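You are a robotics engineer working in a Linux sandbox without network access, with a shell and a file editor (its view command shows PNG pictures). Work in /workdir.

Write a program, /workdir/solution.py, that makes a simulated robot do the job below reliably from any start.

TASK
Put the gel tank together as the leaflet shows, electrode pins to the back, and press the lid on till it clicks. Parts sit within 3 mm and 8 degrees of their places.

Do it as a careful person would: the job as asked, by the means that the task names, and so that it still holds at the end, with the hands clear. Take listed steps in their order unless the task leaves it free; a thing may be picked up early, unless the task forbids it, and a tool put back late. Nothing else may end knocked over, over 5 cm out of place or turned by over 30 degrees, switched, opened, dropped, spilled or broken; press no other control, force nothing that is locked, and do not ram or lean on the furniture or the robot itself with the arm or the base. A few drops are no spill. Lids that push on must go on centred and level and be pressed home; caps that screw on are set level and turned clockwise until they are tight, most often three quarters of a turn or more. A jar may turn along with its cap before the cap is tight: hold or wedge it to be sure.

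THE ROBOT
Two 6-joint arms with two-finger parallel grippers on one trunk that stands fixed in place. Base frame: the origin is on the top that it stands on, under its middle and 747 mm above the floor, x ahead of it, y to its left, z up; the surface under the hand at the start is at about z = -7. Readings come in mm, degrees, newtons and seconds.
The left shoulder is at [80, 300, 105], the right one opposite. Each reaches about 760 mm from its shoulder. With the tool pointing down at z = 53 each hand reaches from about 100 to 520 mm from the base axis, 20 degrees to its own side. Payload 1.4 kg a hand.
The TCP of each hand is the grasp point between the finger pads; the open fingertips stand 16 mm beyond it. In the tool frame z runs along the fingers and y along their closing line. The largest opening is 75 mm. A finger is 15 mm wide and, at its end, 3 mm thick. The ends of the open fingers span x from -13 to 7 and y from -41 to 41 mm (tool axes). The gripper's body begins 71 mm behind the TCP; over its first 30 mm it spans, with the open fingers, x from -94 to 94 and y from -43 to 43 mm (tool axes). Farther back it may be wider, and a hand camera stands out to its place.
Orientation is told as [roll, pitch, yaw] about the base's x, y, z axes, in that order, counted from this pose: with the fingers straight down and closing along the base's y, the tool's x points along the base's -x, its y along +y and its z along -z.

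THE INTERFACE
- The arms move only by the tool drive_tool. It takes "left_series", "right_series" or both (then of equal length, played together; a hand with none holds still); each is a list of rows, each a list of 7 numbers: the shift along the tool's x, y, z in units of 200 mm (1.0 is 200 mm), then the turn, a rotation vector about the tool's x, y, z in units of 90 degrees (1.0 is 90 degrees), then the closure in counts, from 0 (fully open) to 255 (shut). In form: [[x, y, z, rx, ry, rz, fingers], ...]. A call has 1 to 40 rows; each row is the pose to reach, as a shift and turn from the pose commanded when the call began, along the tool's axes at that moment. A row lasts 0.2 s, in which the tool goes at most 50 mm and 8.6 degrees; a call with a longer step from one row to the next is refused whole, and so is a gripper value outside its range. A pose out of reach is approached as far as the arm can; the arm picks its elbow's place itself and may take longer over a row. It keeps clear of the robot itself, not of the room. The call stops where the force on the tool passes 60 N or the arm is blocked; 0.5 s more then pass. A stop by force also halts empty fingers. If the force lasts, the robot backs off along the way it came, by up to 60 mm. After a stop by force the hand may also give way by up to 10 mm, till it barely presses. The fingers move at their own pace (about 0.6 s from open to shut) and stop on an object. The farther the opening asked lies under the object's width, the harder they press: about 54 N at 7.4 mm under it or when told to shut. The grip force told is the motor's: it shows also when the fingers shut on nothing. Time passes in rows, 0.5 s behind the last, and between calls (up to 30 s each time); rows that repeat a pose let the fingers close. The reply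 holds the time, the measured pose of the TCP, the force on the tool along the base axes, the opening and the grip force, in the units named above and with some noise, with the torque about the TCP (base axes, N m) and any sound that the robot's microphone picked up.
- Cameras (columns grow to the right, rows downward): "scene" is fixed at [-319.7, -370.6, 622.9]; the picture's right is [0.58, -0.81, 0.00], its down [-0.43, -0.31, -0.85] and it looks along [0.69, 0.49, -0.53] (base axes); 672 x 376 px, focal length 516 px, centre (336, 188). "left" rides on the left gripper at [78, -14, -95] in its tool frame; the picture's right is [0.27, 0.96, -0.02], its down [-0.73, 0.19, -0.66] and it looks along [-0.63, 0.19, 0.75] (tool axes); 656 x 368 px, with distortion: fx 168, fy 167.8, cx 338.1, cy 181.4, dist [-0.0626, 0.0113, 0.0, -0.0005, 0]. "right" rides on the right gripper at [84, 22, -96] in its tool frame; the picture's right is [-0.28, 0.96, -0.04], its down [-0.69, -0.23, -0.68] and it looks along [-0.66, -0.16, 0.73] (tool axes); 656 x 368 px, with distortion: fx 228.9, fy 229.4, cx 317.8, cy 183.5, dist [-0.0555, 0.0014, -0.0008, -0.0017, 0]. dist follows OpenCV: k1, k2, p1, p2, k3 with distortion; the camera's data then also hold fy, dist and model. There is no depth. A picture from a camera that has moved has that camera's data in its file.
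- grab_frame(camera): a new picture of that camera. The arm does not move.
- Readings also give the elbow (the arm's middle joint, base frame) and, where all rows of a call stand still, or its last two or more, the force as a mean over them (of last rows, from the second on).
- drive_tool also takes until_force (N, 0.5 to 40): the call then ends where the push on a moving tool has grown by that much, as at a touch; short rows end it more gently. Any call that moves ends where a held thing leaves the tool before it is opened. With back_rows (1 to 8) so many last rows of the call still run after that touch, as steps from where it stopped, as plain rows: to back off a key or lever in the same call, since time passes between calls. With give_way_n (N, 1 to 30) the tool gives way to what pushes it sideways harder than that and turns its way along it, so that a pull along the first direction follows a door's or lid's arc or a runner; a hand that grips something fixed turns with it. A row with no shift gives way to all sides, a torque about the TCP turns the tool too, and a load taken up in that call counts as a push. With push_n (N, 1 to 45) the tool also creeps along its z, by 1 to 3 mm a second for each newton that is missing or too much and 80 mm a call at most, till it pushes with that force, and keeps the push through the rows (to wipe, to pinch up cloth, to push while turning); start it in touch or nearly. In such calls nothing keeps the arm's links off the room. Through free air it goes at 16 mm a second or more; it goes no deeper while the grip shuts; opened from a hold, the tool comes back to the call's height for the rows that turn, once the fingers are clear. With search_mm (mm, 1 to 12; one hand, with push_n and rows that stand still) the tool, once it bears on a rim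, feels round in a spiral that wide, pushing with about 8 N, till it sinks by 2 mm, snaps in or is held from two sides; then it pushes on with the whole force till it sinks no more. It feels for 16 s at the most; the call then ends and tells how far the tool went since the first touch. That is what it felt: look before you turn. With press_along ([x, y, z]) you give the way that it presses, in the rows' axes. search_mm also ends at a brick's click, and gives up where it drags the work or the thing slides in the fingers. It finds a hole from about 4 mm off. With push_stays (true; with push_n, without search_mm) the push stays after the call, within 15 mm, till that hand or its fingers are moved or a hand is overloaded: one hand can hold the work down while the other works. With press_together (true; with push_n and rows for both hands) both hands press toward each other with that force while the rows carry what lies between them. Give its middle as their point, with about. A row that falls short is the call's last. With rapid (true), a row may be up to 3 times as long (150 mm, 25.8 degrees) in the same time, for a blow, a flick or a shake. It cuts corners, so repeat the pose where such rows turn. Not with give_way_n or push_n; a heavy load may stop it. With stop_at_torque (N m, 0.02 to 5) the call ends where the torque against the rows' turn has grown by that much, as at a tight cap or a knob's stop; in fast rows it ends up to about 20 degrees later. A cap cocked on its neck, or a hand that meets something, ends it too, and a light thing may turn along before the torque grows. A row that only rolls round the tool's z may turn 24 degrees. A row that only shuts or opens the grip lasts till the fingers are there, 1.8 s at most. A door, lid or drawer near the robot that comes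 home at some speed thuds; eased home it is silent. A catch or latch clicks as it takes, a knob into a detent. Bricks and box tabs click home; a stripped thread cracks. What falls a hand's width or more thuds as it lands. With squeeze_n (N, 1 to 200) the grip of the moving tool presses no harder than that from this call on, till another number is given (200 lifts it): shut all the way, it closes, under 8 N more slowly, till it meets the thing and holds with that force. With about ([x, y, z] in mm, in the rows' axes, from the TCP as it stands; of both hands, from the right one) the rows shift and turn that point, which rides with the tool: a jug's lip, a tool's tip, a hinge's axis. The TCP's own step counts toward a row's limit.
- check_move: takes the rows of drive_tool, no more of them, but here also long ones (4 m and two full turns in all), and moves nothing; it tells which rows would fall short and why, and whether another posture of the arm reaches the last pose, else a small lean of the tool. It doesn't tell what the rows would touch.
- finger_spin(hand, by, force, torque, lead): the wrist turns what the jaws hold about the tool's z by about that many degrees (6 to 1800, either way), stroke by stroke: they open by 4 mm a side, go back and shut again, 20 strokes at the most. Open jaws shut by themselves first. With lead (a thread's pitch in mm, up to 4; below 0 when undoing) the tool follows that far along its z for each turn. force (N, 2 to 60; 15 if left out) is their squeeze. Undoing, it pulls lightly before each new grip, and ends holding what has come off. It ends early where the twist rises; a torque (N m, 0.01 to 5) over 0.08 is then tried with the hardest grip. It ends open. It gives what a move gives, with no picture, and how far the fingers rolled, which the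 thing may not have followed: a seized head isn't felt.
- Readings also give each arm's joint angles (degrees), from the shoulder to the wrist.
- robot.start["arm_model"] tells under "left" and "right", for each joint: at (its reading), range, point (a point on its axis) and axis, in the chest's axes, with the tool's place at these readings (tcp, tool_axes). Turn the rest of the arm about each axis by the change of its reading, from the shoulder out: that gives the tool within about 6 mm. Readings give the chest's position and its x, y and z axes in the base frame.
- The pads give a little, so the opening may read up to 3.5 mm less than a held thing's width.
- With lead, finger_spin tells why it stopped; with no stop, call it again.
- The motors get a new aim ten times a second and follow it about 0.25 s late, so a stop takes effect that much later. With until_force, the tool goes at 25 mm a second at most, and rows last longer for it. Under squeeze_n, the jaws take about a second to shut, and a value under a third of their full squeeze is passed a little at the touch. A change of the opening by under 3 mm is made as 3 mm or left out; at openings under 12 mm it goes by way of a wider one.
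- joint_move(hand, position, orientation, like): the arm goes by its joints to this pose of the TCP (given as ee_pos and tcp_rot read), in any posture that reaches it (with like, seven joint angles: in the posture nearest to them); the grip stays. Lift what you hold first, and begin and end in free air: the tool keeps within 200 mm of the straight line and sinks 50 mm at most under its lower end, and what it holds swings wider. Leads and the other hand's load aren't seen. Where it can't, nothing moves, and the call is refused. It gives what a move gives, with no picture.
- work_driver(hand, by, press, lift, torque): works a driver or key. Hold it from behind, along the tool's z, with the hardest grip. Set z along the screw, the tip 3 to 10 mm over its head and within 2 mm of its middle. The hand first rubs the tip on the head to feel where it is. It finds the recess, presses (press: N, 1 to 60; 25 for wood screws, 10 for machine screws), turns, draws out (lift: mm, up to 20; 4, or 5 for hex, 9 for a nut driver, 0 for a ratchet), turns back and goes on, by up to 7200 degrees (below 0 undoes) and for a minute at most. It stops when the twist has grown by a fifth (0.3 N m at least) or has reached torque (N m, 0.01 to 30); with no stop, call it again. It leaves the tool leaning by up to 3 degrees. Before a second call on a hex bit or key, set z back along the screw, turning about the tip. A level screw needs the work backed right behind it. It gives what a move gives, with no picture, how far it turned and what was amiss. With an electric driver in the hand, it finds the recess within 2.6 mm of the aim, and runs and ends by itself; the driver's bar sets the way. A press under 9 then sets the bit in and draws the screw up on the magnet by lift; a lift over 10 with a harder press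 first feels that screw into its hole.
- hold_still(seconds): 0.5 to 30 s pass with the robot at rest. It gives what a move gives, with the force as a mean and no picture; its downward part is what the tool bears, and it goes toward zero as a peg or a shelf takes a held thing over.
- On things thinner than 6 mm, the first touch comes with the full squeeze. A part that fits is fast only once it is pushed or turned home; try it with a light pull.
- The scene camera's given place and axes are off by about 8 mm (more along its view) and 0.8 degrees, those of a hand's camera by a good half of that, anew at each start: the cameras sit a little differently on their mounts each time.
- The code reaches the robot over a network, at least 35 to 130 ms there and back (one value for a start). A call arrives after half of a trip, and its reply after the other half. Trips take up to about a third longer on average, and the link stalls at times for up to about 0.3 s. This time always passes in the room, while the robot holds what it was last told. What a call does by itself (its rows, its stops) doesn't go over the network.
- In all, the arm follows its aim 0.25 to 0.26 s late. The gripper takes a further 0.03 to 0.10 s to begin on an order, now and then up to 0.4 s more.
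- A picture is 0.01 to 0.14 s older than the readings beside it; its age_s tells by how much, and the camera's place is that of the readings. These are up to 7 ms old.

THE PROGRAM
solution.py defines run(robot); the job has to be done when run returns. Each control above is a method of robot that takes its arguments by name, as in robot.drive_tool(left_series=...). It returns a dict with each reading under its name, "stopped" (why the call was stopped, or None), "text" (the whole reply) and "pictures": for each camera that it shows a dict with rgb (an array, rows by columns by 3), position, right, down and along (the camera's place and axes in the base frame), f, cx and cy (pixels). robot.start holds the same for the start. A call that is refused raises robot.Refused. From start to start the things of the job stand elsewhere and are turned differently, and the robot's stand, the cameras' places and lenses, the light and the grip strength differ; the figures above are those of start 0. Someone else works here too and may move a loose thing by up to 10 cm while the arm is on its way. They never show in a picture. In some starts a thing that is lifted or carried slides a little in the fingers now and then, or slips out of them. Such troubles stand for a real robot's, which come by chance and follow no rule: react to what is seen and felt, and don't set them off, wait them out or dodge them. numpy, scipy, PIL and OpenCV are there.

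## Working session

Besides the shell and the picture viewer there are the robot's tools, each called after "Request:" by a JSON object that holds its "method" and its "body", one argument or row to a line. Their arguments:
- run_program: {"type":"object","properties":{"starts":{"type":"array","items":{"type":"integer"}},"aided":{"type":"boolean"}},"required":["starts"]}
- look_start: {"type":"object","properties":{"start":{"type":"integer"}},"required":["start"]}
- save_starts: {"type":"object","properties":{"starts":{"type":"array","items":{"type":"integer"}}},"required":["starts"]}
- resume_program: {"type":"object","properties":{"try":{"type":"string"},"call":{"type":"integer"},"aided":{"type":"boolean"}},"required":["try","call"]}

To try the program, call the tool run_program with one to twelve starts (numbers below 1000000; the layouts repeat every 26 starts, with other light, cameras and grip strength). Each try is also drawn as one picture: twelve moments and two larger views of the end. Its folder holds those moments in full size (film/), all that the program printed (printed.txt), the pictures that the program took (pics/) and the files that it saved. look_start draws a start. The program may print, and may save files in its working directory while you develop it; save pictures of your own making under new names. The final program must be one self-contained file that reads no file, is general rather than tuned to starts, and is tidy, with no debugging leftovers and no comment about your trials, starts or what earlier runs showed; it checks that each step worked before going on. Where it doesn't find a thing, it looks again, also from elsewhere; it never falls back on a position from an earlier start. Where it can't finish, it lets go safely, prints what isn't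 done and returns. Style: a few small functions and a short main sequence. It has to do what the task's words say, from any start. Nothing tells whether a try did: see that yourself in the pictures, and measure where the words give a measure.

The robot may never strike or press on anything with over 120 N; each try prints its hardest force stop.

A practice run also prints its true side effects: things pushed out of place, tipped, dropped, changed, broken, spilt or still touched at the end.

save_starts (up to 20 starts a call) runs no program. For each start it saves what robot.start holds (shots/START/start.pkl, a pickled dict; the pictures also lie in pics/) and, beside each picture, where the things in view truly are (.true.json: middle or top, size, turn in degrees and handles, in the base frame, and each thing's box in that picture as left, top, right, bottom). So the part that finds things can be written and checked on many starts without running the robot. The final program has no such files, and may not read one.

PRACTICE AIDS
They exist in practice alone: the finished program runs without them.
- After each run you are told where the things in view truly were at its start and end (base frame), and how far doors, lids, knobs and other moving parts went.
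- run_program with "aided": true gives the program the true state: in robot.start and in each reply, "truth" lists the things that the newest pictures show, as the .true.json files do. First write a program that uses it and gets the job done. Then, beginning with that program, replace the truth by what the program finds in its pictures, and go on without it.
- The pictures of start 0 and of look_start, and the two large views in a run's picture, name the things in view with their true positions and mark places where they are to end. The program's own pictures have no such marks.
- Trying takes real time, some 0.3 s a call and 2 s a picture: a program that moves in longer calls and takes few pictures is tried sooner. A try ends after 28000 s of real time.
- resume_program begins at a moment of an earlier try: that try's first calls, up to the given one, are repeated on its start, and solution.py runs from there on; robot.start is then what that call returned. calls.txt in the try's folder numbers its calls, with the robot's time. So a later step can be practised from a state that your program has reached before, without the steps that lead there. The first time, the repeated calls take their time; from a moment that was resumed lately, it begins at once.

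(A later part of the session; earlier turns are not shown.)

```bash
cd /workdir && wc -l src/* && cat build.sh && cat ex11.py
```

```text
  259 src/1_geometry.py
  235 src/2_vision.py
  204 src/3_arm.py
  179 src/4_bench.py
  249 src/5_find.py
   99 src/6_plan.py
  268 src/7_act.py
 1493 total
#!/bin/bash
cd /workdir
cat src/*.py > core.py
if [ "$1" = dev ]; then shift; cat core.py "$@" dev.py > solution.py; else
  grep -vE '^\s*(note\(|print\(len\(REC)' core.py > solution.py; fi
python3 -c "import solution; solution.run" && wc -l solution.py

# fault experiment: a gate and a comb are tipped over in the open; two combs are left on their spine
_pick, _shuffle, _done = pick, shuffle_in, set()
def pick(bench, part, arm, grasp):
    _pick(bench, part, arm, grasp)
    racked = any(norm((n - part.pose())[:2, 3]) < 8 for n in part.racks)
    if racked and part.name not in _done and (part.shape is GATE or part is bench.combs[1]):
        _done.add(part.name)
        rng = np.random.default_rng(int(bench.robot.start['pictures']['left']['f'] * 50) + len(_done))
        for _ in range(300):
            spot = pose(rng.uniform(-300, 300), rng.uniform(-120, 110), 3, rz=rng.uniform(0, 360)) @ pose(ry=22)
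            tool = spot @ inv(part.in_hand())
            if arm.slack(pose(z=30) @ tool) > 3 and arm.slack(tool) > 3 and bench.room(part.shape, pose(z=20) @ spot, part) > 18 and all(bench.room(part.shape, pose(x, y, 2) @ spot, part) > 0 for x in (-25, 25) for y in (-25, 25)) and bench.room(hand_shape(WIDEST), bench.hand(pose(z=12) @ tool), part) > 5:
                arm.travel(pose(z=20) @ tool); arm.creep(pose(z=4) @ tool); arm.set_jaws(30); arm.move([arm.eased(pose(z=50) @ arm.aim())]); arm.set_jaws(0)
                raise Trouble(f'DROP {part.name}')
def shuffle_in(comb, goal):
    bench = comb.arm.bench
    if goal[2, 3] < 20 or id(comb) in _done or comb is bench.combs[1]:
        return _shuffle(comb, goal)
    _done.add(id(comb))
    def go(y, z): comb.arm.creep(pose(0, y, z) @ goal @ inv(comb.in_hand()))
    for y in (-3.2, 3.0, -3.8, 2.4, -2.6):
        go(0, 7); go(y, 7); go(y, 2); go(y, -3); note(f'EXP {y}', comb, goal)
        if (comb.pose() - goal)[2, 3] > 2.5: break
    if comb is bench.combs[0]: _shuffle(comb, goal)
```

```bash
cd /workdir && cat src/4_*.py src/7_*.py
```

```text
# ---------------------------------------------------------------- parts

Grasp = namedtuple("Grasp", "pose width cost")
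FITS = 0.33
LYING = np.array([1.2, 1.2, 0.5, 0.7, 0.7, 1.5])
GRIPPED = np.array([0.8, 0.5, 0.8, 0.6, 1.5, 0.6])
SLIDING = np.array([0.6, 0.1, 1.5, 0.1, 1.2, 0.1])
SETTLING = np.array([1.5, 1.5, 2, 2.5, 2.5, 2])
KNOCKED = np.array([3, 3, 3, 5, 5, 5])
BOARD = np.array([1, 1, 0, 0, 0, 0.3])


def grasps(height, turn, width, cost, shifts=(0,), sides=(0,)):
    """Grips from above that close along the part's y axis, turned by the given angle."""
    return [Grasp(pose(rz=turn + flip) @ pointing(shift, side, height, 0, lean), width,
                  cost + abs(shift) / 15)
            for flip, shift, side in itertools.product((0, 180), shifts, sides)
            for lean in range(-20, 46, 5)]


def tip_grasps(*size):
    """Grips from all sides for a fallen plate: the fingertips stay within its outline."""
    frames = [*pose(z=size[2] - 11, rz=(0, 90)), pose(z=size[2] / 2, rx=90)]
    tools = [frame @ pose(ry=lean) @ pose(rz=flip)
             for frame in frames for lean in range(0, 360, 9) for flip in (0, 180)]
    for tool, spare in itertools.product(tools, (1, 2.5)):
        across, closing, along = abs(tool[:3, :3].T)
        depth = min((np.divide(size, 2) - spare - 7 * across) / (along + 1e-6))
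        if depth > -7 and tool[2, 2] < 0.6:
            yield Grasp(tool @ pose(z=min(depth, 8 - 3 * spare) - FINGERTIP), closing @ size,
                        8 + 2 * spare)


def in_racks(height):
    return [pose(*notch, height) for notch in RACK_NOTCHES]


IN_HOLDERS = [pose(*spot, rz=turn) for spot in HOLDERS for turn in (0, 180)]
ELECTRODE_GRASPS = [*grasps(46, 0, 56, 0.5), *grasps(46, 90, 11, 0, (0, -14)),
                    *tip_grasps(11, 56, 56)]
TRAY_GRASPS = [*grasps(26, 0, 56, 0, (-39, -13, 0, 13, 39)),
               *grasps(26, 0, 4, 3, (-13, 13), (-26, 26))]
GATE_GRASPS = [*grasps(27, 0, 64, 1.5), *grasps(27, 90, 6, 0, range(-20, 21, 10)),
               *grasps(37, 90, 6, 4, range(-20, 11, 10)), *tip_grasps(6, 64, 33.7)]
COMB_GRASPS = [*grasps(26, 0, 64, 1.5), *grasps(26, 90, 6, 0, (0, -10)), *tip_grasps(6, 64, 32.5)]
LID_GRASPS = [*grasps(33, 0, 14.5, 0.5), *grasps(33, 90, 55, 0)]


class Part:
    """A loose part: its model, the ways to grip it, and where it lies or how it is held. It sinks
    into its seat by the depth; homes are its likely poses; a keyed part fits one way round only."""

    def __init__(self, belief, name, shape, grips, depth, homes=(), keyed=False):
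        self.belief, self.name, self.shape, self.grasps = belief, name, shape, grips
        self.depth, self.turns = depth, (0,) if keyed else (0, 180)
        self.homes, self.racks = list(homes), homes if shape in (GATE, COMB) else []
        self.span = self.belief.add(LYING)
        self.anchor = self.arm = self.width = self.tried = None
        self.score = 0

    def lay(self, where, spread=LYING):
        if self.arm:
            self.arm.held, self.arm.sag = None, 0
        self.anchor, self.arm = where, None
        self.belief.loosen(self.span, spread, keep=0)

    def hold(self, arm, grasp):
        """The pads square the part to themselves and centre it."""
        held = inv(arm.tool()) @ self.pose()
        axis = held[:3, abs(held[1, :3]).argmax()]
        held = pose(0, 0, 0, *np.degrees(np.cross(axis * np.sign(axis[1]), [0, 1, 0]))) @ held
        held[1, 3] -= (held @ grasp.pose)[1, 3]
        self.anchor, self.arm, self.width, arm.held = held, arm, grasp.width, self
        self.belief.loosen(self.span, GRIPPED, keep=0)

    def shun(self):
        """Make the grip that was tried last, and those like it, less welcome."""
        if self.tried:
            self.grasps = [Grasp(tool, width, cost + 4 * (apart(tool, self.tried.pose) < 20))
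                           for tool, width, cost in self.grasps]

    def in_hand(self):
        return twist(self.belief.mean[self.span]) @ self.anchor

    def pose(self, state=None):
        state = self.belief.mean if state is None else state
        change = twist(state[..., self.span])
        if self.arm:
            return self.arm.tool(state) @ change @ self.anchor
        about = pose(*self.anchor[:3, 3])
        return about @ change @ inv(about) @ self.anchor


class Bench:
    """The robot, the kit and its parts, as far as they are known."""

    def __init__(self, robot):
        self.robot, self.belief = robot, Belief()
        self.kit = self.belief.add([40, 120, 7, 0.01, 0.01, 7])
        self.scale = self.belief.add([0.03])
        self.arms = [Arm(self, "left", 1), Arm(self, "right", -1)]
        self.electrodes = [Part(self.belief, colour + " electrode", electrode_shape(colour),
                                ELECTRODE_GRASPS, 22, IN_HOLDERS, keyed=True)
                           for colour in ("black", "red")]
        self.tray = Part(self.belief, "tray", TRAY, TRAY_GRASPS, 4)
        self.gates = [Part(self.belief, "gate", GATE, GATE_GRASPS, 22, in_racks(GATE_HANGS))
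                      for _ in GATE_NOTCHES]
        self.combs = [Part(self.belief, "comb", COMB, COMB_GRASPS, 21, in_racks(COMB_HANGS))
                      for _ in COMB_NOTCHES]
        self.lid = Part(self.belief, "lid", LID, LID_GRASPS, 22, keyed=True)
        self.parts = [*self.electrodes, self.tray, *self.gates, *self.combs, self.lid]
        self.clicked = False

    def kit_pose(self, state):
        """The kit's frame in the robot's: somewhere in front of it, and facing it."""
        return pose(x=350, z=3) @ twist(state[..., self.kit]) @ pose(rz=-90)

    def size(self, state=None):
        return 0.97 + (self.belief.mean if state is None else state)[..., self.scale.start]

    def hand(self, tool):
        """The pose that brings a hand shape, which is in true millimetres, into the kit's frame."""
        return tool @ np.diag([1 / self.size()] * 3 + [1])

    def things(self, but=None):
        """Shape and pose of the kit and of each part that has been found."""
        return [(KIT, np.eye(4))] + [(part.shape, part.pose()) for part in self.parts
                                     if part is not but and part.anchor is not None]

    def room(self, shape, where, but=None):
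        """The least distance from a shape to anything on the bench."""
        return min(gap(*thing, shape, where) for thing in self.things(but))

    def blockers(self, camera, but):
        """What may hide a part, or the kit, from a camera: shape, pose in its frame and margin."""
        things = [(shape, where, -0.5) for shape, where in self.things(but) if shape is not but]
        hands = [(hand_shape(round(arm.opening)), self.hand(arm.tool()), 1.2) for arm in self.arms]
        return [(shape, inv(camera) @ where, margin) for shape, where, margin in hands + things]

    def track(self, view, arm, part=None):
        """Match a part, or the kit, in a picture and learn from it. Tell how well it fits."""
        shape, span, drift = KIT, self.kit, BOARD
        if part:
            shape, span, drift = part.shape, part.span, SLIDING if part.arm else LYING

        def predict(state):
            return inv(arm.camera(state)) @ (part.pose(state) if part else np.eye(4))

        self.belief.loosen(span, 0.1 * drift)
        index = visible(view, shape, predict(self.belief.mean),
                        self.blockers(arm.camera(self.belief.mean), part or KIT))
        if len(index) < 15:
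            return None
        found = match(view, shape, index, *self.belief.expect(predict))
        for spread in [4 * drift, KNOCKED] if part and found.score < 0.45 else [4 * drift]:
            doubt = copy.deepcopy(self.belief)
            doubt.loosen(span, spread)
            shifted = match(view, shape, index, *doubt.expect(predict))
            if shifted.score > max(1.4 * found.score, 0.5):
                note(f'shifted {spread[-1]} {found.score:.2f} {shifted.score:.2f}', part)
                self.belief.cov, found = doubt.cov, shifted
        if found.score > FITS:
            self.belief.fuse(predict, found)
        return found.score

    def snap(self, arm):
        return View(self.robot.grab_frame(camera=arm.name)["pictures"][arm.name])

    def look(self, arm, *parts):
        """Take a picture; locate the camera on the kit, then the given parts."""
        view = self.snap(arm)
        self.track(view, arm)
        for part in parts:
            part.score = self.track(view, arm, part)
        view.pose = arm.camera(self.belief.mean)
        view.cover(hand_shape(round(arm.opening)), inv(arm.lens(self.belief.mean)))
        return view


# ---------------------------------------------------------------- handling

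LID_SEAT = pose(z=TANK_TOP - 5.5)
TAPS = [(0, 0), (0, 0), (0, 2), (0, -2), (1.5, 0), (-1.5, 0), (0, 4), (0, -4),
        (2, 2.5), (-2, -2.5), (2, -2.5), (-2, 2.5)]


def sight(bench, arm, part):
    """Look at a part and make sure that it is where it should be."""
    bench.look(arm, part)
    note(f'sight', part)
    if part.score is not None and part.score < FITS + 0.07:
        raise Trouble(f"the {part.name} is not where it was")


def reach(bench, part, arm, grasp):
    """Bring the open jaws down round a part, under the camera's eye."""
    def tool(height):
        grip = levelled(part.pose()) @ grasp.pose
        grip[:3, 3] = (part.pose() @ grasp.pose)[:3, 3]
        return arm.eased(pose(*height * unit([0, 0, 1] - grip[2, 1] * grip[:3, 1])) @ grip)

    arm.take_over()
    arm.travel(arm.rise(tool(34))[-1])
    sight(bench, arm, part)
    arm.set_jaws(jaw_opening(bench, part, tool(0), grasp.width) or grasp.width + 7)
    arm.lower(tool(34))
    arm.hover(tool(32))
    sight(bench, arm, part)
    arm.creep(tool(26))
    arm.creep(tool(0), 6)
    note(f'pregrip {untwist(inv(tool(0)) @ arm.tool())}')
    sight(bench, arm, part)
    if norm((arm.tool() - tool(0))[:3, 3]) > 8:
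        raise Trouble(f"the jaws did not get round the {part.name}")


def pick(bench, part, arm, grasp):
    """Grip a part and lift it clear."""
    reach(bench, part, arm, grasp)
    arm.set_jaws(0)
    if not arm.grips(grasp.width):
        raise Trouble(f"the jaws missed the {part.name}")
    part.hold(arm, grasp)
    sight(bench, arm, part)
    arm.move([pose(z=part.depth) @ arm.tool()], 7)
    arm.move(arm.rise(arm.aim()))
    sight(bench, arm, part)


def line_up(bench, part, goal):
    """Bring a held part to a pose in free air nearby, under the camera's eye."""
    for _ in range(4):
        part.arm.hover(goal @ inv(part.in_hand()))
        sight(bench, part.arm, part)
        if norm(untwist(inv(goal) @ part.pose()) * [1, 1, 0.3, 0.5, 0.5, 0.5]) < 0.8:
            return


def let_down(part, goal, start):
    """Ease a held part down from a height. Return the height at which it sticks; 0 once home."""
    for height in np.arange(start - 8, -10, -8).clip(-3):
        for attempt in part.arm.creep, part.arm.steady:
            attempt(pose(z=height) @ goal @ inv(part.in_hand()))
            note(f'down {height:.0f} {attempt.__name__}', part, goal)
            above = (part.pose() - goal)[2, 3]
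            if above < max(height, 0) + min(0.6 * part.depth, 5.3):
                break
        else:
            return min(above, part.depth)
    return 0


def shuffle_in(comb, goal):
    """Work a comb to and fro lengthwise till its spine has dropped between the two walls."""
    for shift in (3, -3, 5, -5, 0):
        if (comb.pose() - goal)[2, 3] > 1.5:
            comb.arm.creep(pose(y=shift, z=-2) @ goal @ inv(comb.in_hand()))
            note(f'shuffle {shift}', comb, goal)


def place(bench, part, goal):
    """Carry a part to its goal and let it down; where it sticks, lift it and try a little aside."""
    arm, height = part.arm, part.depth
    arm.travel(arm.rise(goal @ inv(part.in_hand()))[-1])
    sight(bench, arm, part)
    arm.lower(pose(z=height + 8) @ goal @ inv(part.in_hand()))
    sight(bench, arm, part)
    for aside in TAPS:
        line_up(bench, part, pose(*aside, height + 5) @ goal)
        height = let_down(part, pose(*aside) @ goal, height + 5)
        if not height:
            return
        note(f'stuck {height:.0f} {aside}')
    raise Trouble(f"the {part.name} did not go in")


def release(bench, part, goal):
    """Let go of a part, only a crack at first so that it can't tip over, and back off."""
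    arm = part.arm
    arm.set_jaws(arm.opening + 5)
    arm.set_jaws(jaw_opening(bench, part, arm.tool(), part.width) or part.width + 7)
    part.lay(pose(z=(goal - part.pose())[2, 3]) @ levelled(part.pose()))
    arm.move([arm.eased(pose(z=height) @ arm.tool()) for height in (15, 30)], 8)
    arm.move(arm.rise(arm.aim()))
    arm.set_jaws(WIDEST)
    if part.racks:
        bench.belief.loosen(bench.tray.span, [0.5, 0.5, 0, 0, 0, 0.5])
        bench.look(arm, bench.tray)
    sight(bench, arm, part)


def inspect(bench, part):
    """See from several sides how a part has come to rest."""
    views = photograph(bench, part.pose()[:2, 3], (-60, 0, 60))
    where, fit = confirm(bench, part, views, part.pose(), SETTLING)
    note(f'inspect {fit:.2f} {untwist(inv(part.pose()) @ where)}')
    if fit > 0.45:
        part.lay(where)


def set_aside(bench, part):
    """Put a held part down wherever there is room for it, and forget its place."""
    arm, grip = part.arm, Grasp(inv(part.in_hand()), part.width, 0)
    lifts = np.repeat([0, 8, 20], len(rests(part)))
    spots = pose(z=lifts) @ np.tile(rests(part), (3, 1, 1))
    costs = strain(arm, part, spots, [grip])[:, 0] + lifts
    for spot in spots[np.argsort(costs)[:np.isfinite(costs).sum()]]:
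        if is_free(bench, part, spot) and jaw_opening(bench, part, spot @ grip.pose, grip.width):
            arm.travel(pose(z=part.depth + 8) @ spot @ grip.pose)
            arm.hover(pose(z=part.depth + 5) @ spot @ grip.pose)
            let_down(part, spot, part.depth + 5)
            break
    arm.set_jaws(min(arm.opening + 10, WIDEST))
    part.lay(part.pose())


def back_off(bench):
    """Raise both hands, and open the empty ones."""
    for arm in bench.arms:
        if arm.held and not arm.grips(arm.held.width):
            arm.held.lay(arm.held.pose())
        if not arm.held:
            arm.set_jaws(min(arm.opening + 4, WIDEST))
        arm.drive(arm.rise(arm.tool()), 15)
        if not arm.held:
            arm.set_jaws(WIDEST)


def recover(bench, part, let_go):
    """Get clear after a mishap, and find the part again unless it stays in the hand."""
    back_off(bench)
    if part.arm and let_go:
        with contextlib.suppress(Trouble):
            set_aside(bench, part)
        back_off(bench)
    if not part.arm:
        last = part.pose()[:2, 3]
        part.lay(None)
        locate(bench, [part], [last], FALLEN)
        note('refound', part)


def is_seated(part, seat):
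    """Whether a part lies in its seat, with no end of it aside or standing proud."""
    points = part.shape.points
    misses = moved(part.pose(), points) - moved(seat @ pose(rz=part.turns), points)
    return not part.arm and any(norm(miss.mean(0)) < 3 and (abs(miss) < (5, 5, 2.8)).all()
                                for miss in misses)


def fit(bench, part, seat):
    """Bring a part to its seat, regripping where need be, and try again after mishaps."""
    part.homes, mishaps = [*part.homes, seat], 0
    for _ in range(14):
        if is_seated(part, seat) or (part is bench.lid and bench.clicked and not part.arm):
            return
        try:
            if not part.arm:
                legs = plan(bench, part, seat)
                note('plan ' + str([(l.arm.name, round(l.grasp.width), round(tilt(l.grasp.pose)), l.goal[:2, 3]) for l in legs]), part)
                part.tried, mishaps = legs[0].grasp, 0
                pick(bench, part, legs[0].arm, legs[0].grasp)
            goal = plan(bench, part, seat)[0].goal
            place(bench, part, goal)
            if part.shape is COMB and tilt(goal) < 1:
                shuffle_in(part, goal)
            release(bench, part, goal)
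            inspect(bench, part)
            note('placed', part, goal)
        except Trouble as trouble:
            note(f'TROUBLE {trouble}', part)
            print(f"Trying again: {trouble}.")
            mishaps += 1
            part.shun()
            recover(bench, part, let_go=mishaps > 1)
    if not is_seated(part, seat):
        raise Trouble(f"the {part.name} is not in its place")


def press_lid(bench):
    """Bear on the lid with the fingertips, to both sides of its handle, till it clicks."""
    arm, grasp, _ = plan(bench, bench.lid, LID_SEAT)[0]
    reach(bench, bench.lid, arm, grasp)
    arm.set_jaws(grasp.width + 9)
    start = arm.aim()
    for depth in range(6, 180, 6):
        reply = arm.drive([pose(z=-depth) @ start] * 3)
        note(f'press {depth} {reply.get("heard")} {untwist(inv(start) @ arm.tool())}', bench.lid, LID_SEAT)
        if bench.clicked or reply["stopped"] or reply[arm.name + "_wrist_force"][2] > 52:
            break
    arm.drive([start, pose(z=25) @ start], 8)
    arm.move(arm.rise(arm.aim()))
    sight(bench, arm, bench.lid)


def close_lid(bench):
    for _ in range(4):
        if not bench.clicked:
            try:
                press_lid(bench)
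            except Trouble as trouble:
                print(f"Trying again: {trouble}.")
                recover(bench, bench.lid, let_go=False)
                fit(bench, bench.lid, LID_SEAT)
    if not bench.clicked:
        raise Trouble("the lid did not click")


def steps(bench):
    """Each part with its seat, in the leaflet's order."""
    def notch(x, height):
        tray = levelled(bench.tray.pose())
        return tray @ pose(x * np.sign(tray[0, 0]), 0, PLATFORM + height - tray[2, 3])

    for electrode, side in zip(bench.electrodes[::-1], BOTH[::-1]):
        yield electrode, pose(side * SLOT_X, 0, FLOOR)
    yield bench.tray, pose(z=PLATFORM)
    for gate, x in zip(bench.gates, GATE_NOTCHES):
        yield gate, notch(x, GATE_HANGS)
    for comb, x in zip(bench.combs[::-1], COMB_NOTCHES[::-1]):
        yield comb, notch(x, COMB_HANGS)
    bench.clicked = False
    yield bench.lid, LID_SEAT


def withdraw(bench):
    """Set aside what is still held and take both hands away."""
    for arm in bench.arms:
        if arm.held:
            set_aside(bench, arm.held)
        arm.park()


def run(robot):
    bench = Bench(robot)
    undone = [part.name for part in bench.parts] + ["pressing the lid on"]
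    try:
        survey(bench)
        for part, seat in steps(bench):
            fit(bench, part, seat)
            undone.remove(part.name)
        close_lid(bench)
        print("The tank is together and the lid has clicked.")
    except (Trouble, robot.Refused) as trouble:
        print(f"Stopped: {trouble}. Not done: {', '.join(undone)}.")
    with contextlib.suppress(Trouble, robot.Refused):
        withdraw(bench)
```

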